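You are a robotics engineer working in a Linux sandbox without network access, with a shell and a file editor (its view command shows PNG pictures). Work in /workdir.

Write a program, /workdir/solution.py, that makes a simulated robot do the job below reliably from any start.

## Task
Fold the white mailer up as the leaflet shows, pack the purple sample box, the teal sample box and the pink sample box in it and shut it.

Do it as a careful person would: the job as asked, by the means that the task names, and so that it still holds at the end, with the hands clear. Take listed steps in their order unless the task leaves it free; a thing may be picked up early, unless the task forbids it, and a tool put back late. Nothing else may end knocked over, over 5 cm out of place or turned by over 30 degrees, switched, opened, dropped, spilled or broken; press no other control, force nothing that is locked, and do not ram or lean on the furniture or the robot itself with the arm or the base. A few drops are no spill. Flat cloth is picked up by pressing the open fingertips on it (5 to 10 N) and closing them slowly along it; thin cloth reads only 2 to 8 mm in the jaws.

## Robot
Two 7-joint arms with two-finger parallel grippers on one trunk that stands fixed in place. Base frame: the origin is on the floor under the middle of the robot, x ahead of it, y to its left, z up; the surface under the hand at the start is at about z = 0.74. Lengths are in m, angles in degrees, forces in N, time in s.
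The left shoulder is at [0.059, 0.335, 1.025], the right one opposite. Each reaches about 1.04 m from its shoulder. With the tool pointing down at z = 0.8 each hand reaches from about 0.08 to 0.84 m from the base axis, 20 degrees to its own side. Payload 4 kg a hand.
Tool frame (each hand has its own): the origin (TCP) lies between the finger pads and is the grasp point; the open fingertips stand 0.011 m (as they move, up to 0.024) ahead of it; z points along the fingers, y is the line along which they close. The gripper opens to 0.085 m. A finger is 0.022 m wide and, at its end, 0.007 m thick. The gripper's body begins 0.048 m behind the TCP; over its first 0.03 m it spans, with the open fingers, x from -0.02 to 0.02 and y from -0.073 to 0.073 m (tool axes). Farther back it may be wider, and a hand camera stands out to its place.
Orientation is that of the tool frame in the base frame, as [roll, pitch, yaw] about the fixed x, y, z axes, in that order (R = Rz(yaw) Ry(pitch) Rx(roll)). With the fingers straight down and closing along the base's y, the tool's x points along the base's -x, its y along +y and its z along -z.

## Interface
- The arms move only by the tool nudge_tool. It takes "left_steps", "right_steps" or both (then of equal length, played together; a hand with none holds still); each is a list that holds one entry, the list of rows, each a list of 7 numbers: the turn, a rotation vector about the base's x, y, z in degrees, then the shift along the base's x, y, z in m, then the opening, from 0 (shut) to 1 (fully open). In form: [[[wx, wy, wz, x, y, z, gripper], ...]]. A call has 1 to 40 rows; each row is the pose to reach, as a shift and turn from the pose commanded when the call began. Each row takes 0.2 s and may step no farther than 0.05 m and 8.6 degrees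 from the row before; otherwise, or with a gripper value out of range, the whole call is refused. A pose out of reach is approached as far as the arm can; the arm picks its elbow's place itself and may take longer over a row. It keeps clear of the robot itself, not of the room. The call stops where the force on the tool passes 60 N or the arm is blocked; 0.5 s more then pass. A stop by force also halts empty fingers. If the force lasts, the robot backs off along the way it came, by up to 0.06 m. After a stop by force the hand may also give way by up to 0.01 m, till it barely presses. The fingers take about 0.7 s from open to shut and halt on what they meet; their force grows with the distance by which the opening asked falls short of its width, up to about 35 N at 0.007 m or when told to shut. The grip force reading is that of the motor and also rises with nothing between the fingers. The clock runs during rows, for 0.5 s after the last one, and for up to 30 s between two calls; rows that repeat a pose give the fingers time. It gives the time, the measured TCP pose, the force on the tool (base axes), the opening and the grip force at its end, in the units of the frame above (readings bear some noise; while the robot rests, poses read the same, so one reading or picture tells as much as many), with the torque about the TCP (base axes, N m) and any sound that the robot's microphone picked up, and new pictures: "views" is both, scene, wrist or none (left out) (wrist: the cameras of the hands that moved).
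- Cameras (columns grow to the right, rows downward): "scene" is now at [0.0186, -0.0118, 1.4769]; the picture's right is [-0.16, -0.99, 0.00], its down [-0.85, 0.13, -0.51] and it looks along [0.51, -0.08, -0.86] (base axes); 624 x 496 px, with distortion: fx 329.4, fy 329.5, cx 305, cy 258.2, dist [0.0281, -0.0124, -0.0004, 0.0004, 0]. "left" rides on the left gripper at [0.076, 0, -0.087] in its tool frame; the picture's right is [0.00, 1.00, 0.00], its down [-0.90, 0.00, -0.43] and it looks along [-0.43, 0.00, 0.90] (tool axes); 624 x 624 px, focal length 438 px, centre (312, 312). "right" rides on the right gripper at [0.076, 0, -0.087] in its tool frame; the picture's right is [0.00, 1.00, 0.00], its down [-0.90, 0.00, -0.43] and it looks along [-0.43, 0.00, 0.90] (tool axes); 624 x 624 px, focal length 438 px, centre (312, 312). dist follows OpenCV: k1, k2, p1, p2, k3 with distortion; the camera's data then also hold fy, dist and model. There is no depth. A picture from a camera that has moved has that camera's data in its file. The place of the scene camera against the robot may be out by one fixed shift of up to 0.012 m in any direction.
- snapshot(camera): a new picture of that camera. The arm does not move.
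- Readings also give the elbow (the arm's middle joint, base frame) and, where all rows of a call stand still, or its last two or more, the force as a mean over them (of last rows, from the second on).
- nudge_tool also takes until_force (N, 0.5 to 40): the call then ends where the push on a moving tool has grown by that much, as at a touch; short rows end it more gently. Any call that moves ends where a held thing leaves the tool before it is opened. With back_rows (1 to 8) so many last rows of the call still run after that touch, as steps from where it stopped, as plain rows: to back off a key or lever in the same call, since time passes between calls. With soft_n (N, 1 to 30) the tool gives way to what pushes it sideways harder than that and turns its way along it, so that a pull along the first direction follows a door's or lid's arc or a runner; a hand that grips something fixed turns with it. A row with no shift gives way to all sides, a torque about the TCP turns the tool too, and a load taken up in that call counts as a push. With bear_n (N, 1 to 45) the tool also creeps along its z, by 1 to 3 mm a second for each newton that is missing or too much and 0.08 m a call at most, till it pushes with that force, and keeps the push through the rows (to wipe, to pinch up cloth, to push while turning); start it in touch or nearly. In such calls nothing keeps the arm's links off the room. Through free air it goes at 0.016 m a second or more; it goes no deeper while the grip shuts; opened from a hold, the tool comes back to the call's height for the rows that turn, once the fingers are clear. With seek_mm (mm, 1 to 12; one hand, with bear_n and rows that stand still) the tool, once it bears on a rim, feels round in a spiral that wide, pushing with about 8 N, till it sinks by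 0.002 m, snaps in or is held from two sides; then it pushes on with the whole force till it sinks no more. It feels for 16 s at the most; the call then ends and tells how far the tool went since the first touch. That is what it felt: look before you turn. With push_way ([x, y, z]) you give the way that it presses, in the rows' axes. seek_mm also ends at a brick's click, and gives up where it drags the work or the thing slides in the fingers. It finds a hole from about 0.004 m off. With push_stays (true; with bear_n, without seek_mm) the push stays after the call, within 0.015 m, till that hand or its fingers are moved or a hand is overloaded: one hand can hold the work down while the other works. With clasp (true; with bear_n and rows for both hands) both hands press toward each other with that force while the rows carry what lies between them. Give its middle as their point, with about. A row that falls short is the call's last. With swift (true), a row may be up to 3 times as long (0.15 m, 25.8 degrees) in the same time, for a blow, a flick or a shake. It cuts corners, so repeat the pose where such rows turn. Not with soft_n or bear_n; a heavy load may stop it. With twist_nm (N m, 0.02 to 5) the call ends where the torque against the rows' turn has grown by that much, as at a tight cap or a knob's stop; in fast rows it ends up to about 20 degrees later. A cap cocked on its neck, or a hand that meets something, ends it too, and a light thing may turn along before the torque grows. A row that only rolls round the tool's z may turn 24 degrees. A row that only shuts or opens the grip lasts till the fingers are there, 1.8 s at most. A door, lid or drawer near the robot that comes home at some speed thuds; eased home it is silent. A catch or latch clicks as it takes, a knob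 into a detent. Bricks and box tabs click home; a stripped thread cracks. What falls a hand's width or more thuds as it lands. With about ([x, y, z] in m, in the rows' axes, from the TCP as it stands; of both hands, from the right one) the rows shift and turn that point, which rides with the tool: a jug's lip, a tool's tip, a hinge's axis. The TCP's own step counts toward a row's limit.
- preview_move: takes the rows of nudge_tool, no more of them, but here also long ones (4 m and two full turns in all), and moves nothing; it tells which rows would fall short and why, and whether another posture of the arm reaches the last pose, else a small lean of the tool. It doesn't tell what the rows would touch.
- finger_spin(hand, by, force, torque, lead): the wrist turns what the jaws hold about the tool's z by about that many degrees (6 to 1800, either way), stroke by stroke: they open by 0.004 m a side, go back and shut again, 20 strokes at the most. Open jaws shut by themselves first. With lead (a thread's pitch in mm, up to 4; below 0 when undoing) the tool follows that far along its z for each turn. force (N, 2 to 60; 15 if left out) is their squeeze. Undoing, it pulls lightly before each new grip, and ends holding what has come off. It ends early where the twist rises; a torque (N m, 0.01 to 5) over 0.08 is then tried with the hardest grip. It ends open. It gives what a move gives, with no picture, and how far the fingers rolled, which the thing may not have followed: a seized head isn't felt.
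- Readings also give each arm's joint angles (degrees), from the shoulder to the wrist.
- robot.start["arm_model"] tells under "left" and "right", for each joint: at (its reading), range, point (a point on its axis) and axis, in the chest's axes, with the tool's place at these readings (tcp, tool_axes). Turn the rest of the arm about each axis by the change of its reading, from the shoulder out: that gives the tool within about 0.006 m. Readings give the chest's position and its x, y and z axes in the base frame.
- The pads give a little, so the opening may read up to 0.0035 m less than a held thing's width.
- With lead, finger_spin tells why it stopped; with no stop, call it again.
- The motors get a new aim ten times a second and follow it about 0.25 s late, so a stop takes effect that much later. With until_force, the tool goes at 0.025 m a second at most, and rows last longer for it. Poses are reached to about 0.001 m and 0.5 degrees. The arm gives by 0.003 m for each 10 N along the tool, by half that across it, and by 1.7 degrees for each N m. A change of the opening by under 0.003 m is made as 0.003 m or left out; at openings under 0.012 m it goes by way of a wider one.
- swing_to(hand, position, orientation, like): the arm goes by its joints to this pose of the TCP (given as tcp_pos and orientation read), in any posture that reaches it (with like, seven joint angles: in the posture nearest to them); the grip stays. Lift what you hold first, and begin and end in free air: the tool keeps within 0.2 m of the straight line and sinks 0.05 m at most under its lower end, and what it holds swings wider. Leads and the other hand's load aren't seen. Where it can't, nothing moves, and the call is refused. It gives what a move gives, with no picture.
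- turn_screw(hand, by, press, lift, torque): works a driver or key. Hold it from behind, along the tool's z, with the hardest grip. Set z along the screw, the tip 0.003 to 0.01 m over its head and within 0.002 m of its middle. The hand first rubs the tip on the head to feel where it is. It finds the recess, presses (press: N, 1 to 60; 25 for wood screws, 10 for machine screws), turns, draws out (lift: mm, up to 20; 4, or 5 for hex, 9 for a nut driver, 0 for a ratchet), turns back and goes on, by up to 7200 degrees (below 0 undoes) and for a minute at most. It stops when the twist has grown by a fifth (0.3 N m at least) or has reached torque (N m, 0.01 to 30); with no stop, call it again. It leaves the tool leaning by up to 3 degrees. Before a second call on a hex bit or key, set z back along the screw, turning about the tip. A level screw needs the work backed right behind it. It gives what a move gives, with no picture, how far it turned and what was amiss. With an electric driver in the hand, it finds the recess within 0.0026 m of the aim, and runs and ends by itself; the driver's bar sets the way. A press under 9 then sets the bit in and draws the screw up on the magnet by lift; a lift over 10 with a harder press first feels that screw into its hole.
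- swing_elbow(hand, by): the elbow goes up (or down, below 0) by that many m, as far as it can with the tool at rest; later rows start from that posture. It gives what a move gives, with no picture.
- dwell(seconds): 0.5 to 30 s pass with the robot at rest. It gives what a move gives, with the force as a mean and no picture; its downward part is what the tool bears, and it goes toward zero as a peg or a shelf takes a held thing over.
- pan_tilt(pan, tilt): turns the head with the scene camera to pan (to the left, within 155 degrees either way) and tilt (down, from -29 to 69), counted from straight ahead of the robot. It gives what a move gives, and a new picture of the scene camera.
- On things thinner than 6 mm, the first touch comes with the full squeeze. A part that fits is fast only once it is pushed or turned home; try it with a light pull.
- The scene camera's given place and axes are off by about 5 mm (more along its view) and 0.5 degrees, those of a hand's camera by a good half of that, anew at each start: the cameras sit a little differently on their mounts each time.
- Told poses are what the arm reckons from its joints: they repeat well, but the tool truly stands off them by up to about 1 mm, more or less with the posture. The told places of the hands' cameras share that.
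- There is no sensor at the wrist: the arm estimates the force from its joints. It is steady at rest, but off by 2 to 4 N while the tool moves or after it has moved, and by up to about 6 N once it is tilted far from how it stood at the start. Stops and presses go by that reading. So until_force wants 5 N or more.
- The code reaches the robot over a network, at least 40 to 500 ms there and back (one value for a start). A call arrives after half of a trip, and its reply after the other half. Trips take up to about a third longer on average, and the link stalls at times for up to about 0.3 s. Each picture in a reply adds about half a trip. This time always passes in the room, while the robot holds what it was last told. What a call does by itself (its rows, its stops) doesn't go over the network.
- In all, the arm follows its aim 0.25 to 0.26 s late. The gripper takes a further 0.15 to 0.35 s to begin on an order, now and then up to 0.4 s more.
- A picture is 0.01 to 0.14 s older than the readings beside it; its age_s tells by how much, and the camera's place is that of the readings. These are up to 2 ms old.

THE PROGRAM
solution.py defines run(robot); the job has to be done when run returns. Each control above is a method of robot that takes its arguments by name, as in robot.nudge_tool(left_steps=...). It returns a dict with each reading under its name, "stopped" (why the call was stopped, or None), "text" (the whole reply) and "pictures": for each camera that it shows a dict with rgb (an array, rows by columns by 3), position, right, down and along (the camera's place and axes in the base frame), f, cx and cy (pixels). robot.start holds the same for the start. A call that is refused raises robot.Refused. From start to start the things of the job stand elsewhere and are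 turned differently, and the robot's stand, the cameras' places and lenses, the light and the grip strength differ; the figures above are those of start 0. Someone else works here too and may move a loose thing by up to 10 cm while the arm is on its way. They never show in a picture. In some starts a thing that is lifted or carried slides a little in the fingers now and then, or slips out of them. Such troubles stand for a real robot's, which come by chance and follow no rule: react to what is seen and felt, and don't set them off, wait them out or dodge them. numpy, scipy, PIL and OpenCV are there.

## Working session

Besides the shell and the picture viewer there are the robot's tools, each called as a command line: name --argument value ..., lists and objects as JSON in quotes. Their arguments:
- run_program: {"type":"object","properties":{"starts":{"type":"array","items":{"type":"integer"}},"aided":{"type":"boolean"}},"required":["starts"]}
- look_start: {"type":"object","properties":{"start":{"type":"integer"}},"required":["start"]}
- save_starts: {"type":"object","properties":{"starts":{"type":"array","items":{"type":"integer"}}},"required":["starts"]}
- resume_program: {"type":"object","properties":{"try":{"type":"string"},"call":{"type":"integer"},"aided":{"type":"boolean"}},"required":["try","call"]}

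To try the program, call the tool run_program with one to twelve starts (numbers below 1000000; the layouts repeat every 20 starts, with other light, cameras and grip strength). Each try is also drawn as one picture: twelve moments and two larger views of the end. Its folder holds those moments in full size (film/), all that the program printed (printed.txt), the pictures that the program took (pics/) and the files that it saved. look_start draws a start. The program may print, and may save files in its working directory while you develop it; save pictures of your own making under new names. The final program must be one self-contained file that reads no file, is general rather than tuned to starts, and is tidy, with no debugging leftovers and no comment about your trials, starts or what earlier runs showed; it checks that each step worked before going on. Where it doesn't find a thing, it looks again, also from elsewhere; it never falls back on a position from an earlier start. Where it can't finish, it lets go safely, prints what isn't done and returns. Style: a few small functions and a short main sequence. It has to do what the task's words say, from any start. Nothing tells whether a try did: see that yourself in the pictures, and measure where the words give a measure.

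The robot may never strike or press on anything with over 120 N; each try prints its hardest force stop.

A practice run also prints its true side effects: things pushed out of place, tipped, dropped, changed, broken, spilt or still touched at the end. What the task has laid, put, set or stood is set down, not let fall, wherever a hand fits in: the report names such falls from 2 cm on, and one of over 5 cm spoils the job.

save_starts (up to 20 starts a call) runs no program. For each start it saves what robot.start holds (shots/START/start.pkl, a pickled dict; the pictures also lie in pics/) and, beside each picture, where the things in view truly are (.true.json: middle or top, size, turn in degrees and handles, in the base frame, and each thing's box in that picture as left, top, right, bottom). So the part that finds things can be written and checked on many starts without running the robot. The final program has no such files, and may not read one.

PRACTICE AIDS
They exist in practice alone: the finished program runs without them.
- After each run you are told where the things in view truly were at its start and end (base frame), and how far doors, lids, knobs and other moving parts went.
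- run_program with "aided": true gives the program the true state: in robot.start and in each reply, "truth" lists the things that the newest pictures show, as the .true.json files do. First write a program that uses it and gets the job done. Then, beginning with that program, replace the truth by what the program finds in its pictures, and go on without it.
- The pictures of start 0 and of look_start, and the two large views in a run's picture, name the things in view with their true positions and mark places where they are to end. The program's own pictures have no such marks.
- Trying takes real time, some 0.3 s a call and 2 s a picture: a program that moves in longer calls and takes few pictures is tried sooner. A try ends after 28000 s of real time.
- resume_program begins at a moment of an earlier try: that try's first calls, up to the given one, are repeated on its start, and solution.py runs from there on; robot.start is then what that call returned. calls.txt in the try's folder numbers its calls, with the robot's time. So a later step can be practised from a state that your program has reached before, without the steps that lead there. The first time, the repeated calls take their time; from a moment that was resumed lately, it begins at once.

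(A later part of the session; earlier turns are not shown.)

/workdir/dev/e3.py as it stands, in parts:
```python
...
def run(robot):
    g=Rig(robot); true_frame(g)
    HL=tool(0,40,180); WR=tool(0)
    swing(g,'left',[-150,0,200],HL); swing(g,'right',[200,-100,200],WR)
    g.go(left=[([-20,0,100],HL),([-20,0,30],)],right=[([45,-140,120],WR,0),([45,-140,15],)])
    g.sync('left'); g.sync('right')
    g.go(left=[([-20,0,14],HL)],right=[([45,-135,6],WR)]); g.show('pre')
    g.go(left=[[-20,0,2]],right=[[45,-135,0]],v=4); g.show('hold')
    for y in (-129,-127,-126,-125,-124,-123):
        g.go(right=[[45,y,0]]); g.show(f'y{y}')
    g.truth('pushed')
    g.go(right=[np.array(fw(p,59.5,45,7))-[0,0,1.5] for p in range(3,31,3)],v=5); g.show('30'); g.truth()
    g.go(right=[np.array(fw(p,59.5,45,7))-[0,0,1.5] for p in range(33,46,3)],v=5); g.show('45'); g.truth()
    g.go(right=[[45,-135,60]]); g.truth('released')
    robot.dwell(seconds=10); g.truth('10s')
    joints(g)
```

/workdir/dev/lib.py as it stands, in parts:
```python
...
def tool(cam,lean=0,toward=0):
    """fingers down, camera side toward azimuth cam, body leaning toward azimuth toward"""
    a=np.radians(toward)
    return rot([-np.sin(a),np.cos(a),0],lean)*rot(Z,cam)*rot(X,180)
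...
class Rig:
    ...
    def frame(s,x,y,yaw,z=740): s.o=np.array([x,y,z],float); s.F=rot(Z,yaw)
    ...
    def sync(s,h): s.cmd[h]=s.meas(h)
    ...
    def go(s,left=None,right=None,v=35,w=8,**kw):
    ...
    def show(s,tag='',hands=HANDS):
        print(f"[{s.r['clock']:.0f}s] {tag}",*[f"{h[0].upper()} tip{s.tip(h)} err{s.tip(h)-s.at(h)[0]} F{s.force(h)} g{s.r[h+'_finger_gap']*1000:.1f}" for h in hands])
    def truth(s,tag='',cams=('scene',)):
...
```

```bash
cd /workdir; head -6 runs/006_start19/calls.txt; cat > dev/e4.py <<'EOF'
def run(robot):
    g=Rig(robot); g.frame(503,64,-90); g.gap={'left':85,'right':0}
    HL=tool(0,40,180); WR=tool(0)
    g.go(left=[([-20,0,-1],HL)],right=[([45,-135,6],WR)],v=4); g.show('hold')
    def trial(name,R,gap,half,depth,z0=0,dz=1.5,x=45):
        y0=-118.6-half
        g.go(right=[([x,-150,30],),([x,y0-5,30],R,gap),([x,y0-5,10],)]); g.sync('right')
        g.go(right=[([x,y0-5,z0],R)],v=4)
        g.go(right=[[x,y0+depth,z0]],v=3); g.show(name)
        for k in range(1,8):
            z=z0+k*dz
            g.go(right=[[x,y0+depth+z*z/124,z]]); g.show('   ',['right']); g.truth()
    trial('back',tool(0),0,7,5)
    trial('side',tool(90),0,11,5)
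    trial('pad',tool(0,3.5,-90),85,-42.5,5,z0=3)
EOF
dev/mk dev/e4.py
```

```text
1 13.7 s swing_to
2 27.9 s swing_to
3 30.4 s nudge_tool
4 31.3 s nudge_tool
5 32.5 s nudge_tool
6 33.4 s nudge_tool
```

resume_program --try "006_start19" --call 4 --aided true

```text
start 19: the program ran to its end; ended at 74 s after 52 calls; force stops 0; side effects: mailer is still touched; mailer front is still touched; picture: runs/007_start19/film.png
truly, at the start (base frame, m): white mailer middle [0.503, 0.064, 0.741], turned -90.0 degrees; purple sample box middle [0.577, 0.346, 0.748], turned -86.0 degrees; white mailer inside top [0.507, 0.064, 0.743], turned -90.0 degrees; teal sample box middle [0.703, 0.358, 0.748], turned 169.0 degrees; pink sample box middle [0.738, -0.131, 0.748], turned 98.0 degrees; white mailer right front ear middle [0.415, -0.045, 0.741], turned to -0.0 degrees (shut 90.0, open 0.0); white mailer right outer wall middle [0.502, -0.056, 0.741], turned to -0.0 degrees (shut 90.0, open 0.0); white mailer right wall top middle [0.501, -0.091, 0.741], turned to 0.0 degrees (shut 90.0, open 0.0); white mailer right inner wall middle [0.501, -0.125, 0.741], turned to 0.0 degrees (shut 90.0, open 0.0); white mailer front wall middle [0.415, 0.065, 0.741], turned to 0.0 degrees (shut 90.0, open 0.0); white mailer right back ear middle [0.588, -0.046, 0.741], turned to 0.0 degrees (shut 90.0, open 0.0); roller bush middle [0.65, 0.57, 0.745], turned -90.0 degrees; white mailer back wall middle [0.591, 0.064, 0.741], turned to -0.0 degrees (shut 90.0, open 0.0); pinch roller middle [0.73, 0.53, 0.751], turned -90.0 degrees; roller bush middle [0.65, 0.63, 0.745], turned -90.0 degrees; white mailer left inner wall middle [0.504, 0.253, 0.741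], turned to 0.0 degrees (shut 90.0, open 0.0)
truly, at the end (base frame, m): white mailer middle [0.505, 0.064, 0.741], turned -90.0 degrees; purple sample box middle [0.577, 0.346, 0.748], turned -86.0 degrees; teal sample box middle [0.703, 0.358, 0.748], turned 169.0 degrees; pink sample box middle [0.738, -0.131, 0.748], turned 98.0 degrees; white mailer front wall middle [0.417, 0.064, 0.745], turned to 7.1 degrees (shut 90.0, open 0.0); white mailer right front ear middle [0.418, -0.046, 0.745], turned to 0.0 degrees (shut 90.0, open 0.0); white mailer back wall middle [0.593, 0.064, 0.741], turned to 0.0 degrees (shut 90.0, open 0.0); white mailer left outer wall middle [0.505, 0.184, 0.742], turned to 0.1 degrees (shut 90.0, open 0.0); white mailer right outer wall middle [0.505, -0.056, 0.741], turned to 0.0 degrees (shut 90.0, open 0.0); white mailer left front ear middle [0.418, 0.174, 0.745], turned to 0.0 degrees (shut 90.0, open 0.0); white mailer left wall top middle [0.505, 0.219, 0.742], turned to -0.0 degrees (shut 90.0, open 0.0); white mailer right wall top middle [0.505, -0.091, 0.742], turned to -0.0 degrees (shut 90.0, open 0.0); white mailer right back ear middle [0.592, -0.046, 0.742], turned to 0.0 degrees (shut 90.0, open 0.0); white mailer right inner wall middle [0.505, -0.125, 0.742], turned to -0.0 degrees (shut 90.0, open 0.0); white mailer left inner wall middle [0.505, 0.253, 0.742], turned to -0.0 degrees (shut 90.0, open 0.0); white mailer lid middle [0.679, 0.064, 0.742], turned to -0.0 degrees (shut 90.0, open 0.0)
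truly, parts that move: white mailer right front ear turns from 90 (shut) to 0 (open) degrees: -0 at the start, -0 to -0 on the way, 0 at the end; white mailer right outer wall turns from 90 (shut) to 0 (open) degrees: -0 at the start, -0 to -0 on the way, 0 at the end; white mailer right wall top turns from 90 (shut) to 0 (open) degrees: 0 at the start, 0 to 0 on the way, -0 at the end; white mailer right inner wall turns from 90 (shut) to 0 (open) degrees: 0 at the start, 0 to 0 on the way, -0 at the end; white mailer front wall turns from 90 (shut) to 0 (open) degrees: 0 at the start, 0 to 8.3 on the way, 7.1 at the end; white mailer right back ear turns from 90 (shut) to 0 (open) degrees: 0 at the start, 0 to 0 on the way, 0 at the end; white mailer back wall turns from 90 (shut) to 0 (open) degrees: -0 at the start, -0 to -0 on the way, 0 at the end; white mailer left inner wall turns from 90 (shut) to 0 (open) degrees: 0 at the start, 0 to 0 on the way, -0 at the end
0. 0. 1.] -90.0 0 FW=1
[39s]     R tip[  45.8 -124.6    1.6] err[ 0.8 -4.  -1.4] F[-1.2 -4.9  0. ] g0.0
  T  [0. 0. 1.] -90.0 0 FW=2
[40s]     R tip[  45.6 -124.6    3. ] err[ 0.6 -4.1 -1.5] F[-0.9 -5.4 -0.7] g0.0
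  T  [0. 0. 1.] -90.0 0 FW=3
[41s]     R tip[  45.8 -124.5    4.7] err[ 0.8 -4.2 -1.3] F[-0.8 -5.  -1.9] g0.0
  T  [0. 0. 1.] -90.0 0 FW=5
[42s]     R tip[  45.7 -124.1    5.4] err[ 0.7 -3.9 -2.1] F[-1.1 -5.2 -1.3] g0.0
  T  [0. 0. 1.] -90.0 0 FW=5
[43s]     R tip[  45.8 -123.9    7.1] err[ 0.8 -3.9 -1.9] F[ 1.1 -7.3 -0.4] g0.0
  T  [0. 0. 1.] -90.0 0 FW=7
[45s]     R tip[  45.7 -123.7    8.8] err[ 0.7 -4.  -1.7] F[ 0.3 -5.5 -1.4] g0.0
  T  [0. 0. 1.] -90.0 0 FW=8
[51s] side L tip[-19.    0.9   9.5] err[ 1.   0.9 10.5] F[-2.4 -0.6 21.2] g85.6 R tip[  45.2 -129.7    0. ] err[ 0.2 -5.1  0. ] F[-1.  -8.6  1.4] g0.0
[52s]     R tip[  45.3 -129.3    0. ] err[ 0.3 -4.7 -1.5] F[ 0.5 -7.1  0.4] g0.0
  T  [0. 1. 1.] -90.0 0 
[53s]     R tip[  45.5 -129.     1.9] err[ 0.5 -4.4 -1.1] F[-0.6 -6.7  0.5] g0.0
  T  [0. 1. 1.] -90.0 0 FW=2
[55s]     R tip[  45.5 -129.1    2.5] err[ 0.5 -4.6 -2. ] F[-0.8 -6.3 -0.8] g0.0
  T  [0. 1. 1.] -90.0 0 FW=3
[56s]     R tip[  45.5 -128.7    4.4] err[ 0.5 -4.3 -1.6] F[-1.7 -5.8 -0.4] g0.0
  T  [0. 1. 1.] -90.0 0 FW=4
[57s]     R tip[  45.5 -128.6    5.5] err[ 0.5 -4.4 -2. ] F[-1.7 -6.5 -0.3] g0.0
  T  [0. 1. 1.] -90.0 0 FW=5
[58s]     R tip[  45.6 -128.3    6.8] err[ 0.6 -4.3 -2.2] F[-1.1 -7.1 -0.4] g0.0
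  T  [0. 1. 1.] -90.0 0 FW=6
[59s]     R tip[  45.7 -128.2    8. ] err[ 0.7 -4.5 -2.5] F[-2.3 -7.1 -0.2] g0.0
  T  [0. 1. 1.] -90.0 0 FW=8
[66s] pad L tip[-19.    1.4   9.4] err[ 1.   1.4 10.4] F[-2.5 -0.1 21.5] g85.6 R tip[ 45.7 -74.6   3.2] err[ 0.7 -3.5  0.2] F[-3.  -7.   0.9] g85.6
[66s]     R tip[ 45.7 -74.6   3.2] err[ 0.7 -3.6 -1.3] F[-3.2 -6.7 -0.3] g85.1
  T  [0. 2. 1.] -90.0 0 
[68s]     R tip[ 45.9 -74.6   4.1] err[ 0.9 -3.8 -1.9] F[-2.4 -7.3 -0.6] g85.1
  T  [0. 2. 1.] -90.0 0 FW=1
[69s]     R tip[ 45.9 -74.6   5.2] err[ 0.9 -3.9 -2.3] F[-0.4 -7.3 -1.3] g85.1
  T  [0. 2. 1.] -90.0 0 FW=2
[70s]     R tip[ 46.  -74.3   6.6] err[ 1.  -3.8 -2.4] F[-1.3 -8.3 -1.1] g85.1
  T  [0. 2. 1.] -90.0 0 FW=3
[71s]     R tip[ 46.  -74.3   7.7] err[ 1.  -4.1 -2.8] F[-1.2 -7.1 -0.4] g85.1
  T  [0. 2. 1.] -90.0 0 FW=4
[72s]     R tip[ 45.9 -74.    9.8] err[ 0.9 -4.  -2.2] F[-1.3 -7.4 -0.4] g85.1
  T  [0. 2. 1.] -90.0 0 FW=6
[73s]     R tip[ 46.  -74.   10.7] err[ 1.  -4.4 -2.8] F[-0.7 -7.2 -0.6] g85.1
  T  [0. 2. 1.] -90.0 0 FW=7
```

```bash
cd /workdir; d=$(ls -d runs/* | tail -1); cat $d/printed.txt | head -34
```

```text
[33s] hold L tip[-19.2   0.2   9.5] err[ 0.8  0.2 10.5] F[-2.9 -1.7 22. ] g85.6 R tip[  45.3 -135.1    6.1] err[ 0.3 -0.1  0.1] F[-1.1 -0.3  0.4] g0.0
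[37s] back L tip[-19.2   0.4   9.5] err[ 0.8  0.4 10.5] F[-2.6 -1.2 21.1] g85.6 R tip[  45.6 -124.9   -0.3] err[ 0.6 -4.3 -0.3] F[-1.2 -5.7  2.5] g0.0
[38s]     R tip[  45.6 -124.5    1. ] err[ 0.6 -3.9 -0.5] F[-1.  -5.8  0.1] g0.0
  T  [0. 0. 1.] -90.0 0 FW=1
[39s]     R tip[  45.8 -124.6    1.6] err[ 0.8 -4.  -1.4] F[-1.2 -4.9  0. ] g0.0
  T  [0. 0. 1.] -90.0 0 FW=2
[40s]     R tip[  45.6 -124.6    3. ] err[ 0.6 -4.1 -1.5] F[-0.9 -5.4 -0.7] g0.0
  T  [0. 0. 1.] -90.0 0 FW=3
[41s]     R tip[  45.8 -124.5    4.7] err[ 0.8 -4.2 -1.3] F[-0.8 -5.  -1.9] g0.0
  T  [0. 0. 1.] -90.0 0 FW=5
[42s]     R tip[  45.7 -124.1    5.4] err[ 0.7 -3.9 -2.1] F[-1.1 -5.2 -1.3] g0.0
  T  [0. 0. 1.] -90.0 0 FW=5
[43s]     R tip[  45.8 -123.9    7.1] err[ 0.8 -3.9 -1.9] F[ 1.1 -7.3 -0.4] g0.0
  T  [0. 0. 1.] -90.0 0 FW=7
[45s]     R tip[  45.7 -123.7    8.8] err[ 0.7 -4.  -1.7] F[ 0.3 -5.5 -1.4] g0.0
  T  [0. 0. 1.] -90.0 0 FW=8
[51s] side L tip[-19.    0.9   9.5] err[ 1.   0.9 10.5] F[-2.4 -0.6 21.2] g85.6 R tip[  45.2 -129.7    0. ] err[ 0.2 -5.1  0. ] F[-1.  -8.6  1.4] g0.0
[52s]     R tip[  45.3 -129.3    0. ] err[ 0.3 -4.7 -1.5] F[ 0.5 -7.1  0.4] g0.0
  T  [0. 1. 1.] -90.0 0 
[53s]     R tip[  45.5 -129.     1.9] err[ 0.5 -4.4 -1.1] F[-0.6 -6.7  0.5] g0.0
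  T  [0. 1. 1.] -90.0 0 FW=2
[55s]     R tip[  45.5 -129.1    2.5] err[ 0.5 -4.6 -2. ] F[-0.8 -6.3 -0.8] g0.0
  T  [0. 1. 1.] -90.0 0 FW=3
[56s]     R tip[  45.5 -128.7    4.4] err[ 0.5 -4.3 -1.6] F[-1.7 -5.8 -0.4] g0.0
  T  [0. 1. 1.] -90.0 0 FW=4
[57s]     R tip[  45.5 -128.6    5.5] err[ 0.5 -4.4 -2. ] F[-1.7 -6.5 -0.3] g0.0
  T  [0. 1. 1.] -90.0 0 FW=5
[58s]     R tip[  45.6 -128.3    6.8] err[ 0.6 -4.3 -2.2] F[-1.1 -7.1 -0.4] g0.0
  T  [0. 1. 1.] -90.0 0 FW=6
[59s]     R tip[  45.7 -128.2    8. ] err[ 0.7 -4.5 -2.5] F[-2.3 -7.1 -0.2] g0.0
  T  [0. 1. 1.] -90.0 0 FW=8
[66s] pad L tip[-19.    1.4   9.4] err[ 1.   1.4 10.4] F[-2.5 -0.1 21.5] g85.6 R tip[ 45.7 -74.6   3.2] err[ 0.7 -3.5  0.2] F[-3.  -7.   0.9] g85.6
[66s]     R tip[ 45.7 -74.6   3.2] err[ 0.7 -3.6 -1.3] F[-3.2 -6.7 -0.3] g85.1
  T  [0. 2. 1.] -90.0 0 
```

```bash
cd /workdir; cat > dev/e5.py <<'EOF'
def edge(phi,r,x,half):
    a=np.radians(phi); return np.array([x,-56.5-r*np.cos(a)-half,r*np.sin(a)])
def run(robot):
    g=Rig(robot); g.frame(503,64,-90); g.gap={'left':85,'right':0}
    HL=tool(0,40,180); WR=tool(0)
    g.go(left=[([-20,62,20],HL),[-20,62,-1]],right=[([45,-133,6],WR),[45,-133,0]],v=8); g.show('hold')
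    g.go(right=[edge(0,56,45,7)],v=4)
    g.go(right=[edge(p,56,45,7) for p in range(4,41,4)],v=5); g.show('40'); g.truth()
    g.go(right=[edge(40,72,45,7)],v=5); g.truth('released')
    robot.dwell(seconds=10); g.truth('10s')
    g.go(right=[[45,-140,46],[45,-140,3]])
    for top in (70,90,110,130):
        g.go(right=[edge(p,62,45,12)*[1,1,0]+[0,0,max(3,62*np.sin(np.radians(p))-20)] for p in range(20,min(top,90)+1,10)]+[edge(p,45,45,8.5) for p in range(100,top+1,10)],v=8)
        g.show(str(top)); g.truth()
        g.go(right=[[45,-100,45],[45,-140,10]],v=15); g.truth('released')
    robot.dwell(seconds=30); g.truth('30s')
    robot.dwell(seconds=30); g.truth('60s')
EOF
dev/mk dev/e5.py
```

```text
(no output)
```

resume_program --try "006_start19" --call 4 --aided true

```text
start 19: the program ran to its end; ended at 142 s after 29 calls; force stops 0; side effects: mailer is still touched; mailer back is still touched; picture: runs/008_start19/film.png
truly, at the start (base frame, m): white mailer middle [0.503, 0.064, 0.741], turned -90.0 degrees; purple sample box middle [0.577, 0.346, 0.748], turned -86.0 degrees; white mailer inside top [0.507, 0.064, 0.743], turned -90.0 degrees; teal sample box middle [0.703, 0.358, 0.748], turned 169.0 degrees; pink sample box middle [0.738, -0.131, 0.748], turned 98.0 degrees; white mailer right front ear middle [0.415, -0.045, 0.741], turned to -0.0 degrees (shut 90.0, open 0.0); white mailer right outer wall middle [0.502, -0.056, 0.741], turned to -0.0 degrees (shut 90.0, open 0.0); white mailer right wall top middle [0.501, -0.091, 0.741], turned to 0.0 degrees (shut 90.0, open 0.0); white mailer right inner wall middle [0.501, -0.125, 0.741], turned to 0.0 degrees (shut 90.0, open 0.0); white mailer front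 wall middle [0.415, 0.065, 0.741], turned to 0.0 degrees (shut 90.0, open 0.0); white mailer right back ear middle [0.588, -0.046, 0.741], turned to 0.0 degrees (shut 90.0, open 0.0); roller bush middle [0.65, 0.57, 0.745], turned -90.0 degrees; white mailer back wall middle [0.591, 0.064, 0.741], turned to -0.0 degrees (shut 90.0, open 0.0); pinch roller middle [0.73, 0.53, 0.751], turned -90.0 degrees; roller bush middle [0.65, 0.63, 0.745], turned -90.0 degrees; white mailer left inner wall middle [0.504, 0.253, 0.741], turned to 0.0 degrees (shut 90.0, open 0.0)
truly, at the end (base frame, m): white mailer middle [0.505, 0.063, 0.741], turned -90.0 degrees; purple sample box middle [0.577, 0.346, 0.748], turned -86.0 degrees; teal sample box middle [0.703, 0.358, 0.748], turned 169.0 degrees; white mailer back wall middle [0.593, 0.063, 0.741], turned to -0.0 degrees (shut 90.0, open 0.0); white mailer front wall middle [0.417, 0.064, 0.741], turned to 0.0 degrees (shut 90.0, open 0.0); white mailer left back ear middle [0.591, 0.173, 0.742], turned to 0.1 degrees (shut 90.0, open 0.0); white mailer right front ear middle [0.418, -0.046, 0.742], turned to -0.0 degrees (shut 90.0, open 0.0); white mailer left outer wall middle [0.505, 0.183, 0.742], turned to 0.0 degrees (shut 90.0, open 0.0); white mailer lid middle [0.679, 0.063, 0.741], turned to 0.0 degrees (shut 90.0, open 0.0); white mailer left lid wing middle [0.68, 0.163, 0.742], turned to 0.1 degrees (shut 90.0, open 0.0); white mailer right back ear middle [0.591, -0.047, 0.742], turned to 0.1 degrees (shut 90.0, open 0.0); white mailer left wall top middle [0.505, 0.218, 0.742], turned to -0.0 degrees (shut 90.0, open 0.0); white mailer right outer wall middle [0.504, -0.057, 0.741], turned to 0.0 degrees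 (shut 90.0, open 0.0); white mailer left front ear middle [0.418, 0.174, 0.742], turned to 0.0 degrees (shut 90.0, open 0.0); white mailer left inner wall middle [0.505, 0.253, 0.742], turned to -0.0 degrees (shut 90.0, open 0.0); white mailer right wall top middle [0.504, -0.091, 0.742], turned to -0.0 degrees (shut 90.0, open 0.0)
truly, parts that move: white mailer right front ear turns from 90 (shut) to 0 (open) degrees: -0 at the start, -0 to -0 on the way, -0 at the end; white mailer right outer wall turns from 90 (shut) to 0 (open) degrees: -0 at the start, -0 to -0 on the way, 0 at the end; white mailer right wall top turns from 90 (shut) to 0 (open) degrees: 0 at the start, 0 to 0 on the way, -0 at the end; white mailer right inner wall turns from 90 (shut) to 0 (open) degrees: 0 at the start, 0 to 0 on the way, 0 at the end; white mailer front wall turns from 90 (shut) to 0 (open) degrees: 0 at the start, 0 to 0 on the way, 0 at the end; white mailer right back ear turns from 90 (shut) to 0 (open) degrees: 0 at the start, 0 to 0.1 on the way, 0.1 at the end; white mailer back wall turns from 90 (shut) to 0 (open) degrees: -0 at the start, -0 to -0 on the way, -0 at the end; white mailer left inner wall turns from 90 (shut) to 0 (open) degrees: 0 at the start, 0 to 0 on the way, -0 at the end
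[34s] hold L tip[-19.7  62.1   9.5] err[ 0.3  0.1 10.5] F[-3.8 -4.5 19.6] g85.6 R tip[  45.2 -133.4    0.2] err[ 0.2 -0.4  0.2] F[-1.7  1.9  0. ] g0.0
[38s] 40 L tip[-19.5  63.3   9.5] err[ 0.5  1.3 10.5] F[-2.  -3.8 19.6] g85.6 R tip[  45.1 -106.4   36.6] err[ 0.1 -0.   0.6] F[-1.1 -0.8 -1. ] g0.0
  T  [1. 1. 1.] -90.0 0 
  T released [1. 1. 1.] -90.0 0 
  T 10s [1. 1. 1.] -90.0 0 
[56s] 70 L tip[-19.5  63.3   9.5] err[ 0.5  1.3 10.5] F[-2.2 -3.6 19.3] g85.6 R tip[ 45.1 -90.5  38.3] err[ 0.1 -0.8  0.1] F[-3.8  1.   1.5] g0.0
  T  [1. 1. 1.] -90.0 0 
  T released [1. 1. 1.] -90.0 0 
[62s] 90 L tip[-19.5  63.4   9.5] err[ 0.5  1.4 10.5] F[-2.2 -3.5 19.5] g85.6 R tip[ 44.8 -69.1  42.1] err[-0.2 -0.6  0.1] F[-1.3 -0.1  1.3] g0.0
  T  [1. 1. 1.] -90.0 0 
  T released [1. 1. 1.] -90.0 0 
[69s] 110 L tip[-19.4  63.4   9.5] err[ 0.6  1.4 10.5] F[-2.  -3.3 19.3] g85.6 R tip[ 45.1 -49.8  42.2] err[ 0.1 -0.1 -0.1] F[-1.3 -1.  -0.8] g0.0
  T  [1. 1. 1.] -90.0 0 
  T released [1. 1. 1.] -90.0 0 
[77s] 130 L tip[-19.4  63.4   9.5] err[ 0.6  1.4 10.5] F[-2.2 -3.4 19.4] g85.6 R tip[ 45.3 -36.6  34.2] err[ 0.3 -0.5 -0.3] F[-1.6 -0.4 -0.5] g0.0
  T  [1. 1. 1.] -90.0 0 
  T released [1. 1. 1.] -90.0 0 
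  T 30s [1. 1. 1.] -90.0 0 
  T 60s [1. 2. 1.] -90.0 0
```

```bash
cd /workdir; cat > dev/e5.py <<'EOF'
def edge(phi,r,x,half):
    a=np.radians(phi); return np.array([x,-56.5-r*np.cos(a)-half,r*np.sin(a)])
def run(robot):
    g=Rig(robot); g.frame(503,64,-90); g.gap={'left':85,'right':0}
    HL=tool(0,40,180); WR=tool(0)
    g.go(left=[([-20,62,20],HL),[-20,62,-1]],right=[([45,-133,6],WR),[45,-133,0]],v=8); g.show('hold')
    for step in (4,2,1):
        g.go(right=[edge(0,56,45,7)],v=4); g.show(f'step {step}',['right'])
        g.go(right=[edge(p,56,45,7) for p in range(step,9,step)],v=5); g.show('8',['right']); g.truth()
        if step>1: g.go(right=[[45,-135,8],[45,-135,0]],v=8)
    for p in range(11,45,3):
        g.go(right=[edge(q,56,45,7) for q in (p-2,p-1,p)],v=5); g.show(str(p),['right']); g.truth()
    g.go(right=[edge(44,72,45,7)],v=5); g.truth('released')
EOF
dev/mk dev/e5.py
```

```text
(no output)
```

resume_program --try "006_start19" --call 4 --aided true

```text
start 19: the program ran to its end; ended at 68 s after 38 calls; force stops 0; side effects: mailer is still touched; mailer back is still touched; picture: runs/009_start19/film.png
truly, at the start (base frame, m): white mailer middle [0.503, 0.064, 0.741], turned -90.0 degrees; purple sample box middle [0.577, 0.346, 0.748], turned -86.0 degrees; white mailer inside top [0.507, 0.064, 0.743], turned -90.0 degrees; teal sample box middle [0.703, 0.358, 0.748], turned 169.0 degrees; pink sample box middle [0.738, -0.131, 0.748], turned 98.0 degrees; white mailer right front ear middle [0.415, -0.045, 0.741], turned to -0.0 degrees (shut 90.0, open 0.0); white mailer right outer wall middle [0.502, -0.056, 0.741], turned to -0.0 degrees (shut 90.0, open 0.0); white mailer right wall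 top middle [0.501, -0.091, 0.741], turned to 0.0 degrees (shut 90.0, open 0.0); white mailer right inner wall middle [0.501, -0.125, 0.741], turned to 0.0 degrees (shut 90.0, open 0.0); white mailer front wall middle [0.415, 0.065, 0.741], turned to 0.0 degrees (shut 90.0, open 0.0); white mailer right back ear middle [0.588, -0.046, 0.741], turned to 0.0 degrees (shut 90.0, open 0.0); roller bush middle [0.65, 0.57, 0.745], turned -90.0 degrees; white mailer back wall middle [0.591, 0.064, 0.741], turned to -0.0 degrees (shut 90.0, open 0.0); pinch roller middle [0.73, 0.53, 0.751], turned -90.0 degrees; roller bush middle [0.65, 0.63, 0.745], turned -90.0 degrees; white mailer left inner wall middle [0.504, 0.253, 0.741], turned to 0.0 degrees (shut 90.0, open 0.0)
truly, at the end (base frame, m): white mailer middle [0.505, 0.063, 0.741], turned -90.0 degrees; purple sample box middle [0.577, 0.346, 0.748], turned -86.0 degrees; white mailer inside top [0.509, 0.063, 0.743], turned -90.0 degrees; teal sample box middle [0.703, 0.358, 0.748], turned 169.0 degrees; pink sample box middle [0.738, -0.131, 0.748], turned 98.0 degrees; white mailer back wall middle [0.593, 0.063, 0.741], turned to -0.0 degrees (shut 90.0, open 0.0); white mailer left back ear middle [0.591, 0.173, 0.742], turned to 0.1 degrees (shut 90.0, open 0.0); white mailer front wall middle [0.417, 0.063, 0.741], turned to 0.0 degrees (shut 90.0, open 0.0); white mailer right front ear middle [0.418, -0.047, 0.742], turned to 0.0 degrees (shut 90.0, open 0.0); white mailer left outer wall middle [0.505, 0.183, 0.742], turned to 0.1 degrees (shut 90.0, open 0.0); white mailer lid middle [0.679, 0.063, 0.742], turned to 0.0 degrees (shut 90.0, open 0.0); white mailer left lid wing middle [0.679, 0.164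, 0.742], turned to 0.1 degrees (shut 90.0, open 0.0); white mailer right back ear middle [0.591, -0.047, 0.742], turned to 0.0 degrees (shut 90.0, open 0.0); white mailer left wall top middle [0.505, 0.218, 0.742], turned to -0.0 degrees (shut 90.0, open 0.0); white mailer right outer wall middle [0.505, -0.057, 0.742], turned to 0.0 degrees (shut 90.0, open 0.0); white mailer right lid wing middle [0.679, -0.037, 0.742], turned to 0.0 degrees (shut 90.0, open 0.0)
truly, parts that move: white mailer right front ear turns from 90 (shut) to 0 (open) degrees: -0 at the start, -0 to -0 on the way, 0 at the end; white mailer right outer wall turns from 90 (shut) to 0 (open) degrees: -0 at the start, -0 to -0 on the way, 0 at the end; white mailer right wall top turns from 90 (shut) to 0 (open) degrees: 0 at the start, 0 to 0 on the way, -0 at the end; white mailer right inner wall turns from 90 (shut) to 0 (open) degrees: 0 at the start, 0 to 0 on the way, 0 at the end; white mailer front wall turns from 90 (shut) to 0 (open) degrees: 0 at the start, 0 to 8.5 on the way, 0 at the end; white mailer right back ear turns from 90 (shut) to 0 (open) degrees: 0 at the start, 0 to 0 on the way, 0 at the end; white mailer back wall turns from 90 (shut) to 0 (open) degrees: -0 at the start, -0 to -0 on the way, -0 at the end; white mailer left inner wall turns from 90 (shut) to 0 (open) degrees: 0 at the start, 0 to 0 on the way, 0 at the end
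[34s] hold L tip[-19.7  62.1   9.5] err[ 0.3  0.1 10.5] F[-3.8 -4.5 19.6] g85.6 R tip[  45.2 -133.4    0.2] err[ 0.2 -0.4  0.2] F[-1.7  1.9  0. ] g0.0
[36s] step 4 R tip[  45.8 -123.9    0. ] err[ 0.8 -4.4  0. ] F[-0.4 -8.   2.8] g0.0
[37s] 8 R tip[  45.9 -123.3    6. ] err[ 0.9 -4.4 -1.8] F[-2.3 -2.9  0.4] g0.0
  T  [0. 1. 1.] -90.0 0 FW=6
[40s] step 2 R tip[  45.1 -123.6   -0.2] err[ 0.1 -4.1 -0.2] F[-1.9 -4.4  0.3] g0.0
[41s] 8 R tip[  45.2 -123.3    6.3] err[ 0.2 -4.4 -1.5] F[ 0.4 -4.5 -1.9] g0.0
  T  [0. 1. 1.] -90.0 0 FW=6
[45s] step 1 R tip[  44.8 -123.5   -0.1] err[-0.2 -4.  -0.1] F[-1.  -5.4  0.4] g0.0
[47s] 8 R tip[  45.2 -122.6    6.3] err[ 0.2 -3.7 -1.5] F[-2.  -3.6 -2.7] g0.0
  T  [1. 2. 1.] -90.0 0 FW=6
[48s] 11 R tip[  45.3 -122.3    9.5] err[ 0.3 -3.9 -1.2] F[-0.6 -2.7 -2. ] g0.0
  T  [1. 2. 1.] -90.0 0 FW=8
[50s] 14 R tip[  44.4 -117.8   14. ] err[-0.6  0.1  0.5] F[-0.9 -0.2 -1.2] g0.0
  T  [1. 2. 1.] -90.0 0 
[52s] 17 R tip[  44.9 -117.8   16.9] err[-0.1 -0.8  0.5] F[-2.   1.8 -0.8] g0.0
  T  [1. 2. 1.] -90.0 0 
[53s] 20 R tip[  44.8 -116.3   19.1] err[-0.2 -0.2 -0. ] F[-0.6  0.1 -0.6] g0.0
  T  [1. 2. 1.] -90.0 0 
[55s] 23 R tip[  44.9 -115.1   22.1] err[-0.1 -0.1  0.2] F[-0.2 -0.1  0.1] g0.0
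  T  [1. 2. 1.] -90.0 0 
[56s] 26 R tip[  44.4 -113.9   25. ] err[-0.6 -0.1  0.5] F[-1.6 -0.3 -1.8] g0.0
  T  [1. 2. 1.] -90.0 0 
[58s] 29 R tip[  44.9 -113.    27.7] err[-0.1 -0.5  0.6] F[ 0.3 -2.4 -0.6] g0.0
  T  [1. 2. 1.] -90.0 0 
[60s] 32 R tip[  44.5 -111.6   29.8] err[-0.5 -0.6  0.1] F[-1.4 -0.9 -1.2] g0.0
  T  [1. 2. 1.] -90.0 0 
[61s] 35 R tip[  45.3 -109.8   32.2] err[ 0.3 -0.4  0.1] F[-1.4  0.1  0.8] g0.0
  T  [1. 2. 1.] -90.0 0 
[63s] 38 R tip[  44.7 -108.4   34.6] err[-0.3 -0.8  0.1] F[-1.1 -1.1 -0.4] g0.0
  T  [1. 2. 1.] -90.0 0 
[64s] 41 R tip[  44.5 -106.5   37.3] err[-0.5 -0.8  0.6] F[-1.5  0.4 -1.4] g0.0
  T  [1. 2. 1.] -90.0 0 
[66s] 44 R tip[  44.8 -104.5   39.6] err[-0.2 -0.7  0.7] F[-3.2 -1.1  0. ] g0.0
  T  [1. 2. 1.] -90.0 0 
  T released [1. 2. 1.] -90.0 0
```

```bash
cd /workdir; d=$(ls -d runs/* | tail -1); cat $d/printed.txt | head -12
```

```text
[34s] hold L tip[-19.7  62.1   9.5] err[ 0.3  0.1 10.5] F[-3.8 -4.5 19.6] g85.6 R tip[  45.2 -133.4    0.2] err[ 0.2 -0.4  0.2] F[-1.7  1.9  0. ] g0.0
[36s] step 4 R tip[  45.8 -123.9    0. ] err[ 0.8 -4.4  0. ] F[-0.4 -8.   2.8] g0.0
[37s] 8 R tip[  45.9 -123.3    6. ] err[ 0.9 -4.4 -1.8] F[-2.3 -2.9  0.4] g0.0
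  T  [0. 1. 1.] -90.0 0 FW=6
[40s] step 2 R tip[  45.1 -123.6   -0.2] err[ 0.1 -4.1 -0.2] F[-1.9 -4.4  0.3] g0.0
[41s] 8 R tip[  45.2 -123.3    6.3] err[ 0.2 -4.4 -1.5] F[ 0.4 -4.5 -1.9] g0.0
  T  [0. 1. 1.] -90.0 0 FW=6
[45s] step 1 R tip[  44.8 -123.5   -0.1] err[-0.2 -4.  -0.1] F[-1.  -5.4  0.4] g0.0
[47s] 8 R tip[  45.2 -122.6    6.3] err[ 0.2 -3.7 -1.5] F[-2.  -3.6 -2.7] g0.0
  T  [1. 2. 1.] -90.0 0 FW=6
[48s] 11 R tip[  45.3 -122.3    9.5] err[ 0.3 -3.9 -1.2] F[-0.6 -2.7 -2. ] g0.0
  T  [1. 2. 1.] -90.0 0 FW=8
```

```bash
cd /workdir; cat > dev/e5.py <<'EOF'
def edge(phi,r,x,half):
    a=np.radians(phi); return np.array([x,-55.5-r*np.cos(a)-half,r*np.sin(a)])
def run(robot):
    g=Rig(robot); g.frame(503,64,-90); g.gap={'left':85,'right':0}
    HL=tool(0,40,180); WR=tool(0)
    g.go(left=[([-10,62,20],HL),[-10,62,-4]],right=[([30,-133,6],WR),[30,-133,0]],v=8); g.show('hold')
    r=50; x=30
    g.go(right=[edge(0,r,x,7)],v=4); g.show('pushed')
    for p in range(6,45,6):
        g.go(right=[edge(q,r,x,7) for q in (p-4,p-2,p)],v=5); g.show(str(p),['right']); g.truth()
    g.go(right=[edge(44,72,x,7)],v=5); g.truth('released')
    robot.dwell(seconds=10); g.truth('10s')
    g.go(right=[[45,-140,46],[45,-140,3]])
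    for top in (70,90,110,130):
        g.go(right=[edge(p,62,45,12)*[1,1,0]+[0,0,max(3,62*np.sin(np.radians(p))-20)] for p in range(20,min(top,90)+1,10)]+[edge(p,45,45,8.5) for p in range(100,top+1,10)],v=8)
        g.show(str(top),['right']); g.truth()
        g.go(right=[[45,-100,45],[45,-140,10]],v=15); g.truth('released')
    robot.dwell(seconds=30); g.truth('30s')
    robot.dwell(seconds=30); g.truth('60s')
EOF
dev/mk dev/e5.py
```

```text
(no output)
```

resume_program --try "006_start19" --call 4 --aided true

```text
start 19: the program ran to its end; ended at 150 s after 41 calls; force stops 0; side effects: mailer is still touched; mailer back is still touched; picture: runs/010_start19/film.png
truly, at the start (base frame, m): white mailer middle [0.503, 0.064, 0.741], turned -90.0 degrees; purple sample box middle [0.577, 0.346, 0.748], turned -86.0 degrees; white mailer inside top [0.507, 0.064, 0.743], turned -90.0 degrees; teal sample box middle [0.703, 0.358, 0.748], turned 169.0 degrees; pink sample box middle [0.738, -0.131, 0.748], turned 98.0 degrees; white mailer right front ear middle [0.415, -0.045, 0.741], turned to -0.0 degrees (shut 90.0, open 0.0); white mailer right outer wall middle [0.502, -0.056, 0.741], turned to -0.0 degrees (shut 90.0, open 0.0); white mailer right wall top middle [0.501, -0.091, 0.741], turned to 0.0 degrees (shut 90.0, open 0.0); white mailer right inner wall middle [0.501, -0.125, 0.741], turned to 0.0 degrees (shut 90.0, open 0.0); white mailer front wall middle [0.415, 0.065, 0.741], turned to 0.0 degrees (shut 90.0, open 0.0); white mailer right back ear middle [0.588, -0.046, 0.741], turned to 0.0 degrees (shut 90.0, open 0.0); roller bush middle [0.65, 0.57, 0.745], turned -90.0 degrees; white mailer back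 wall middle [0.591, 0.064, 0.741], turned to -0.0 degrees (shut 90.0, open 0.0); pinch roller middle [0.73, 0.53, 0.751], turned -90.0 degrees; roller bush middle [0.65, 0.63, 0.745], turned -90.0 degrees; white mailer left inner wall middle [0.504, 0.253, 0.741], turned to 0.0 degrees (shut 90.0, open 0.0)
truly, at the end (base frame, m): white mailer middle [0.508, 0.064, 0.741], turned -90.0 degrees; purple sample box middle [0.577, 0.346, 0.748], turned -86.0 degrees; teal sample box middle [0.703, 0.358, 0.748], turned 169.0 degrees; white mailer back wall middle [0.597, 0.064, 0.741], turned to -0.0 degrees (shut 90.0, open 0.0); white mailer front wall middle [0.421, 0.064, 0.748], turned to 11.6 degrees (shut 90.0, open 0.0); white mailer right front ear middle [0.422, -0.046, 0.748], turned to 0.0 degrees (shut 90.0, open 0.0); white mailer left back ear middle [0.595, 0.174, 0.742], turned to 0.3 degrees (shut 90.0, open 0.0); white mailer lid middle [0.683, 0.064, 0.742], turned to 0.0 degrees (shut 90.0, open 0.0); white mailer left outer wall middle [0.508, 0.184, 0.742], turned to 0.2 degrees (shut 90.0, open 0.0); white mailer right back ear middle [0.595, -0.046, 0.742], turned to 0.3 degrees (shut 90.0, open 0.0); white mailer left lid wing middle [0.683, 0.164, 0.742], turned to 0.2 degrees (shut 90.0, open 0.0); white mailer right outer wall middle [0.508, -0.056, 0.742], turned to 0.0 degrees (shut 90.0, open 0.0); white mailer left wall top middle [0.508, 0.218, 0.742], turned to -0.0 degrees (shut 90.0, open 0.0); white mailer left front ear middle [0.422, 0.174, 0.748], turned to -0.0 degrees (shut 90.0, open 0.0); white mailer right wall top middle [0.508, -0.091, 0.742], turned to -0.0 degrees (shut 90.0, open 0.0); white mailer left inner wall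 middle [0.508, 0.253, 0.742], turned to -0.0 degrees (shut 90.0, open 0.0)
truly, parts that move: white mailer right front ear turns from 90 (shut) to 0 (open) degrees: -0 at the start, -0 to -0 on the way, 0 at the end; white mailer right outer wall turns from 90 (shut) to 0 (open) degrees: -0 at the start, -0 to 0.1 on the way, 0 at the end; white mailer right wall top turns from 90 (shut) to 0 (open) degrees: 0 at the start, 0 to 0 on the way, -0 at the end; white mailer right inner wall turns from 90 (shut) to 0 (open) degrees: 0 at the start, 0 to 0 on the way, 0 at the end; white mailer front wall turns from 90 (shut) to 0 (open) degrees: 0 at the start, 0 to 32.5 on the way, 11.6 at the end; white mailer right back ear turns from 90 (shut) to 0 (open) degrees: 0 at the start, 0 to 0.3 on the way, 0.3 at the end; white mailer back wall turns from 90 (shut) to 0 (open) degrees: -0 at the start, -0 to -0 on the way, -0 at the end; white mailer left inner wall turns from 90 (shut) to 0 (open) degrees: 0 at the start, 0 to 0 on the way, -0 at the end
[34s] hold L tip[-9.6 62.2  9.4] err[ 0.4  0.2 13.4] F[-4.7 -6.1 25.3] g85.6 R tip[  29.6 -133.8    0.3] err[-0.4 -0.8  0.3] F[-0.7  1.5 -0.2] g0.0
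[36s] pushed L tip[-9.5 65.1  9.3] err[ 0.5  3.1 13.3] F[-3.9 -0.9 24.1] g85.6 R tip[  30.6 -120.8    0. ] err[ 0.6 -8.3  0. ] F[  0.4 -11.4   3.6] g0.0
[37s] 6 R tip[  31.2 -119.9    3.1] err[ 1.2 -7.7 -2.1] F[  1.6 -10.8  -0.2] g0.0
  T  [0. 4. 1.] -90.0 0 FW=3
[39s] 12 R tip[  31.1 -119.2    7.6] err[ 1.1 -7.8 -2.8] F[ 0.1 -8.8 -0.8] g0.0
  T  [0. 4. 1.] -90.0 0 FW=7
[40s] 18 R tip[  31.1 -118.4   12.8] err[ 1.1 -8.3 -2.6] F[ 1.  -8.4 -1.4] g0.0
  T  [0. 4. 1.] -90.0 0 FW=12
[42s] 24 R tip[  31.1 -116.6   17.5] err[ 1.1 -8.5 -2.8] F[  2.1 -10.2  -1.8] g0.0
  T  [0. 5. 1.] -90.0 0 FW=16
[44s] 30 R tip[  31.1 -114.1   22.8] err[ 1.1 -8.3 -2.2] F[  1.8 -10.4  -1. ] g0.0
  T  [0. 5. 1.] -90.0 0 FW=22
[45s] 36 R tip[  31.4 -111.5   28.4] err[ 1.4 -8.6 -1. ] F[  0.4 -11.4   1.7] g0.0
  T  [0. 5. 1.] -90.0 0 FW=27
[47s] 42 R tip[  31.3 -108.5   33. ] err[ 1.3 -8.9 -0.4] F[  1.4 -11.4   1.8] g0.0
  T  [0. 5. 1.] -90.0 0 FW=32
  T released [0. 6. 1.] -90.0 0 FW=11
  T 10s [0. 6. 1.] -90.0 0 FW=11
[64s] 70 R tip[ 44.5 -88.4  38.3] err[-0.5  0.3  0.1] F[ 0.5  0.4 -1.4] g0.0
  T  [0. 6. 1.] -90.0 0 FW=11
  T released [0. 6. 1.] -90.0 0 FW=11
[70s] 90 R tip[ 45.4 -67.2  42.5] err[0.4 0.3 0.5] F[-2.5  0.6  1.7] g0.0
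  T  [0. 5. 1.] -90.0 0 FW=11
  T released [0. 5. 1.] -90.0 0 FW=11
[77s] 110 R tip[ 45.5 -49.   42.4] err[ 0.5 -0.3  0.1] F[-3.  -0.8 -0.6] g0.0
  T  [0. 5. 1.] -90.0 0 FW=11
  T released [0. 5. 1.] -90.0 0 FW=11
[85s] 130 R tip[ 45.4 -35.7  34.6] err[ 0.4 -0.6  0.1] F[-0.9 -0.1 -0.5] g0.0
  T  [0. 5. 1.] -90.0 0 FW=12
  T released [0. 5. 1.] -90.0 0 FW=12
  T 30s [0. 5. 1.] -90.0 0 FW=12
  T 60s [0. 5. 1.] -90.0 0 FW=12
```

```bash
cd /workdir; d=$(ls -d runs/* | tail -1); cat $d/printed.txt | head -8
```

```text
[34s] hold L tip[-9.6 62.2  9.4] err[ 0.4  0.2 13.4] F[-4.7 -6.1 25.3] g85.6 R tip[  29.6 -133.8    0.3] err[-0.4 -0.8  0.3] F[-0.7  1.5 -0.2] g0.0
[36s] pushed L tip[-9.5 65.1  9.3] err[ 0.5  3.1 13.3] F[-3.9 -0.9 24.1] g85.6 R tip[  30.6 -120.8    0. ] err[ 0.6 -8.3  0. ] F[  0.4 -11.4   3.6] g0.0
[37s] 6 R tip[  31.2 -119.9    3.1] err[ 1.2 -7.7 -2.1] F[  1.6 -10.8  -0.2] g0.0
  T  [0. 4. 1.] -90.0 0 FW=3
[39s] 12 R tip[  31.1 -119.2    7.6] err[ 1.1 -7.8 -2.8] F[ 0.1 -8.8 -0.8] g0.0
  T  [0. 4. 1.] -90.0 0 FW=7
[40s] 18 R tip[  31.1 -118.4   12.8] err[ 1.1 -8.3 -2.6] F[ 1.  -8.4 -1.4] g0.0
  T  [0. 4. 1.] -90.0 0 FW=12
```

```bash
cd /workdir; sed -n 20,27p runs/010_start19/calls.txt; cat > dev/e6.py <<'EOF'
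def edge(phi,r,x,half):
    a=np.radians(phi); return np.array([x,-56.5-r*np.cos(a)-half,r*np.sin(a)])
def run(robot):
    g=Rig(robot); g.frame(508,64,-90); g.gap={'left':85,'right':0}
    g.go(right=[[45,-140,46],([45,-140,3],tool(0))])
    for top in (50,70,90,110,125,140):
        pts=[[45,-120,2]]+[edge(p,62,45,12)*[1,1,0]+[0,0,max(2,62*np.sin(np.radians(p))-25)] for p in range(30,min(top,90)+1,10)]+[edge(p,45,45,8.5) for p in list(range(100,top,10))+[top] if p>90]
        g.go(right=pts,v=8)
        g.show(str(top),['right']); g.truth()
        g.go(right=pts[::-1]+[[45,-140,2]],v=15); g.truth('released')
    robot.dwell(seconds=30); g.truth('30s')
    robot.dwell(seconds=30); g.truth('60s')
EOF
dev/mk dev/e6.py
```

```text
20 46.9 s snapshot
21 48.6 s nudge_tool
22 48.8 s snapshot
23 59.5 s dwell
24 59.7 s snapshot
25 61.1 s nudge_tool
26 64.2 s nudge_tool
27 64.3 s snapshot
```

resume_program --try "010_start19" --call 22 --aided true

```text
start 19: the program ran to its end; ended at 156 s after 29 calls; force stops 0; side effects: mailer is still touched; mailer back is still touched; picture: runs/011_start19/film.png
truly, at the start (base frame, m): white mailer middle [0.503, 0.064, 0.741], turned -90.0 degrees; purple sample box middle [0.577, 0.346, 0.748], turned -86.0 degrees; white mailer inside top [0.507, 0.064, 0.743], turned -90.0 degrees; teal sample box middle [0.703, 0.358, 0.748], turned 169.0 degrees; pink sample box middle [0.738, -0.131, 0.748], turned 98.0 degrees; white mailer right front ear middle [0.415, -0.045, 0.741], turned to -0.0 degrees (shut 90.0, open 0.0); white mailer right outer wall middle [0.502, -0.056, 0.741], turned to -0.0 degrees (shut 90.0, open 0.0); white mailer right wall top middle [0.501, -0.091, 0.741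], turned to 0.0 degrees (shut 90.0, open 0.0); white mailer right inner wall middle [0.501, -0.125, 0.741], turned to 0.0 degrees (shut 90.0, open 0.0); white mailer front wall middle [0.415, 0.065, 0.741], turned to 0.0 degrees (shut 90.0, open 0.0); white mailer right back ear middle [0.588, -0.046, 0.741], turned to 0.0 degrees (shut 90.0, open 0.0); roller bush middle [0.65, 0.57, 0.745], turned -90.0 degrees; white mailer back wall middle [0.591, 0.064, 0.741], turned to -0.0 degrees (shut 90.0, open 0.0); pinch roller middle [0.73, 0.53, 0.751], turned -90.0 degrees; roller bush middle [0.65, 0.63, 0.745], turned -90.0 degrees; white mailer left inner wall middle [0.504, 0.253, 0.741], turned to 0.0 degrees (shut 90.0, open 0.0)
truly, at the end (base frame, m): white mailer middle [0.519, 0.064, 0.741], turned -88.0 degrees; purple sample box middle [0.577, 0.346, 0.748], turned -86.0 degrees; teal sample box middle [0.703, 0.358, 0.748], turned 169.0 degrees; white mailer back wall middle [0.607, 0.068, 0.741], turned to -0.0 degrees (shut 90.0, open 0.0); white mailer front wall middle [0.433, 0.061, 0.752], turned to 19.0 degrees (shut 90.0, open 0.0); white mailer right front ear middle [0.438, -0.048, 0.751], turned to 0.0 degrees (shut 90.0, open 0.0); white mailer left back ear middle [0.601, 0.177, 0.742], turned to 0.9 degrees (shut 90.0, open 0.0); white mailer left outer wall middle [0.514, 0.184, 0.742], turned to 0.6 degrees (shut 90.0, open 0.0); white mailer lid middle [0.693, 0.071, 0.742], turned to 0.1 degrees (shut 90.0, open 0.0); white mailer right back ear middle [0.609, -0.042, 0.742], turned to 0.8 degrees (shut 90.0, open 0.0); white mailer right outer wall middle [0.523, -0.056, 0.742], turned to 0.2 degrees (shut 90.0, open 0.0); white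 mailer left lid wing middle [0.69, 0.171, 0.742], turned to 0.5 degrees (shut 90.0, open 0.0); white mailer left wall top middle [0.513, 0.219, 0.742], turned to -0.1 degrees (shut 90.0, open 0.0); white mailer left front ear middle [0.43, 0.171, 0.751], turned to -0.0 degrees (shut 90.0, open 0.0); white mailer right wall top middle [0.524, -0.09, 0.742], turned to -0.1 degrees (shut 90.0, open 0.0); white mailer left inner wall middle [0.512, 0.253, 0.742], turned to -0.1 degrees (shut 90.0, open 0.0)
truly, parts that move: white mailer right front ear turns from 90 (shut) to 0 (open) degrees: -0 at the start, -0 to -0 on the way, 0 at the end; white mailer right outer wall turns from 90 (shut) to 0 (open) degrees: -0 at the start, -0 to 0.3 on the way, 0.2 at the end; white mailer right wall top turns from 90 (shut) to 0 (open) degrees: 0 at the start, -0.1 to 0 on the way, -0.1 at the end; white mailer right inner wall turns from 90 (shut) to 0 (open) degrees: 0 at the start, 0 to 0 on the way, 0 at the end; white mailer front wall turns from 90 (shut) to 0 (open) degrees: 0 at the start, 0 to 43.9 on the way, 19 at the end; white mailer right back ear turns from 90 (shut) to 0 (open) degrees: 0 at the start, 0 to 0.9 on the way, 0.8 at the end; white mailer back wall turns from 90 (shut) to 0 (open) degrees: -0 at the start, -0 to -0 on the way, -0 at the end; white mailer left inner wall turns from 90 (shut) to 0 (open) degrees: 0 at the start, -0.1 to 0 on the way, -0.1 at the end
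[52s] 50 R tip[  46.1 -118.3   22.6] err[  1.1 -10.    0.1] F[  2.4 -13.2   4.7] g0.0
  T  [0. 5. 1.] -89.0 0 FW=29 LBE=1
  T released [0. 5. 1.] -89.0 0 FW=10 LBE=1
[58s] 70 R tip[  46.2 -101.    36.3] err[  1.2 -11.3   3.1] F[  5.3 -19.4  11.5] g0.0
  T  [-1. 11.  1.] -88.0 0 FW=44 LBE=1 LOW=1 RBE=1
  T released [-1. 11.  1.] -88.0 0 FW=19 LBE=1 LOW=1 RBE=1
[65s] 90 R tip[ 45.7 -68.2  37.1] err[0.7 0.3 0.1] F[-2.2 -0.6 -0.1] g0.0
  T  [-1. 11.  1.] -88.0 0 FW=19 LBE=1 LOW=1 RBE=1
  T released [-1. 11.  1.] -88.0 0 FW=19 LBE=1 LOW=1 RBE=1
[72s] 110 R tip[ 45.9 -49.9  42.3] err[ 0.9 -0.3  0. ] F[-1.6 -1.5  0. ] g0.0
  T  [-1. 11.  1.] -88.0 0 FW=19 LBE=1 LOW=1 RBE=1
  T released [-1. 11.  1.] -88.0 0 FW=19 LBE=1 LOW=1 RBE=1
[81s] 125 R tip[ 45.6 -39.1  37.2] err[0.6 0.  0.3] F[-0.8 -1.1  0. ] g0.0
  T  [-1. 11.  1.] -88.0 0 FW=19 LBE=1 LOW=1 RBE=1
  T released [-1. 11.  1.] -88.0 0 FW=19 LBE=1 LOW=1 RBE=1
[90s] 140 R tip[ 45.6 -30.1  28.7] err[ 0.6  0.4 -0.2] F[-1.7 -0.7  1.3] g0.0
  T  [-1. 11.  1.] -88.0 0 FW=19 LBE=1 LOW=1 RBE=1
  T released [-1. 11.  1.] -88.0 0 FW=19 LBE=1 LOW=1 RBE=1
  T 30s [-1. 11.  1.] -88.0 0 FW=19 LBE=1 LOW=1 RBE=1
  T 60s [ 0. 11.  1.] -88.0 0 FW=19 LBE=1 LOW=1 RBE=1
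```

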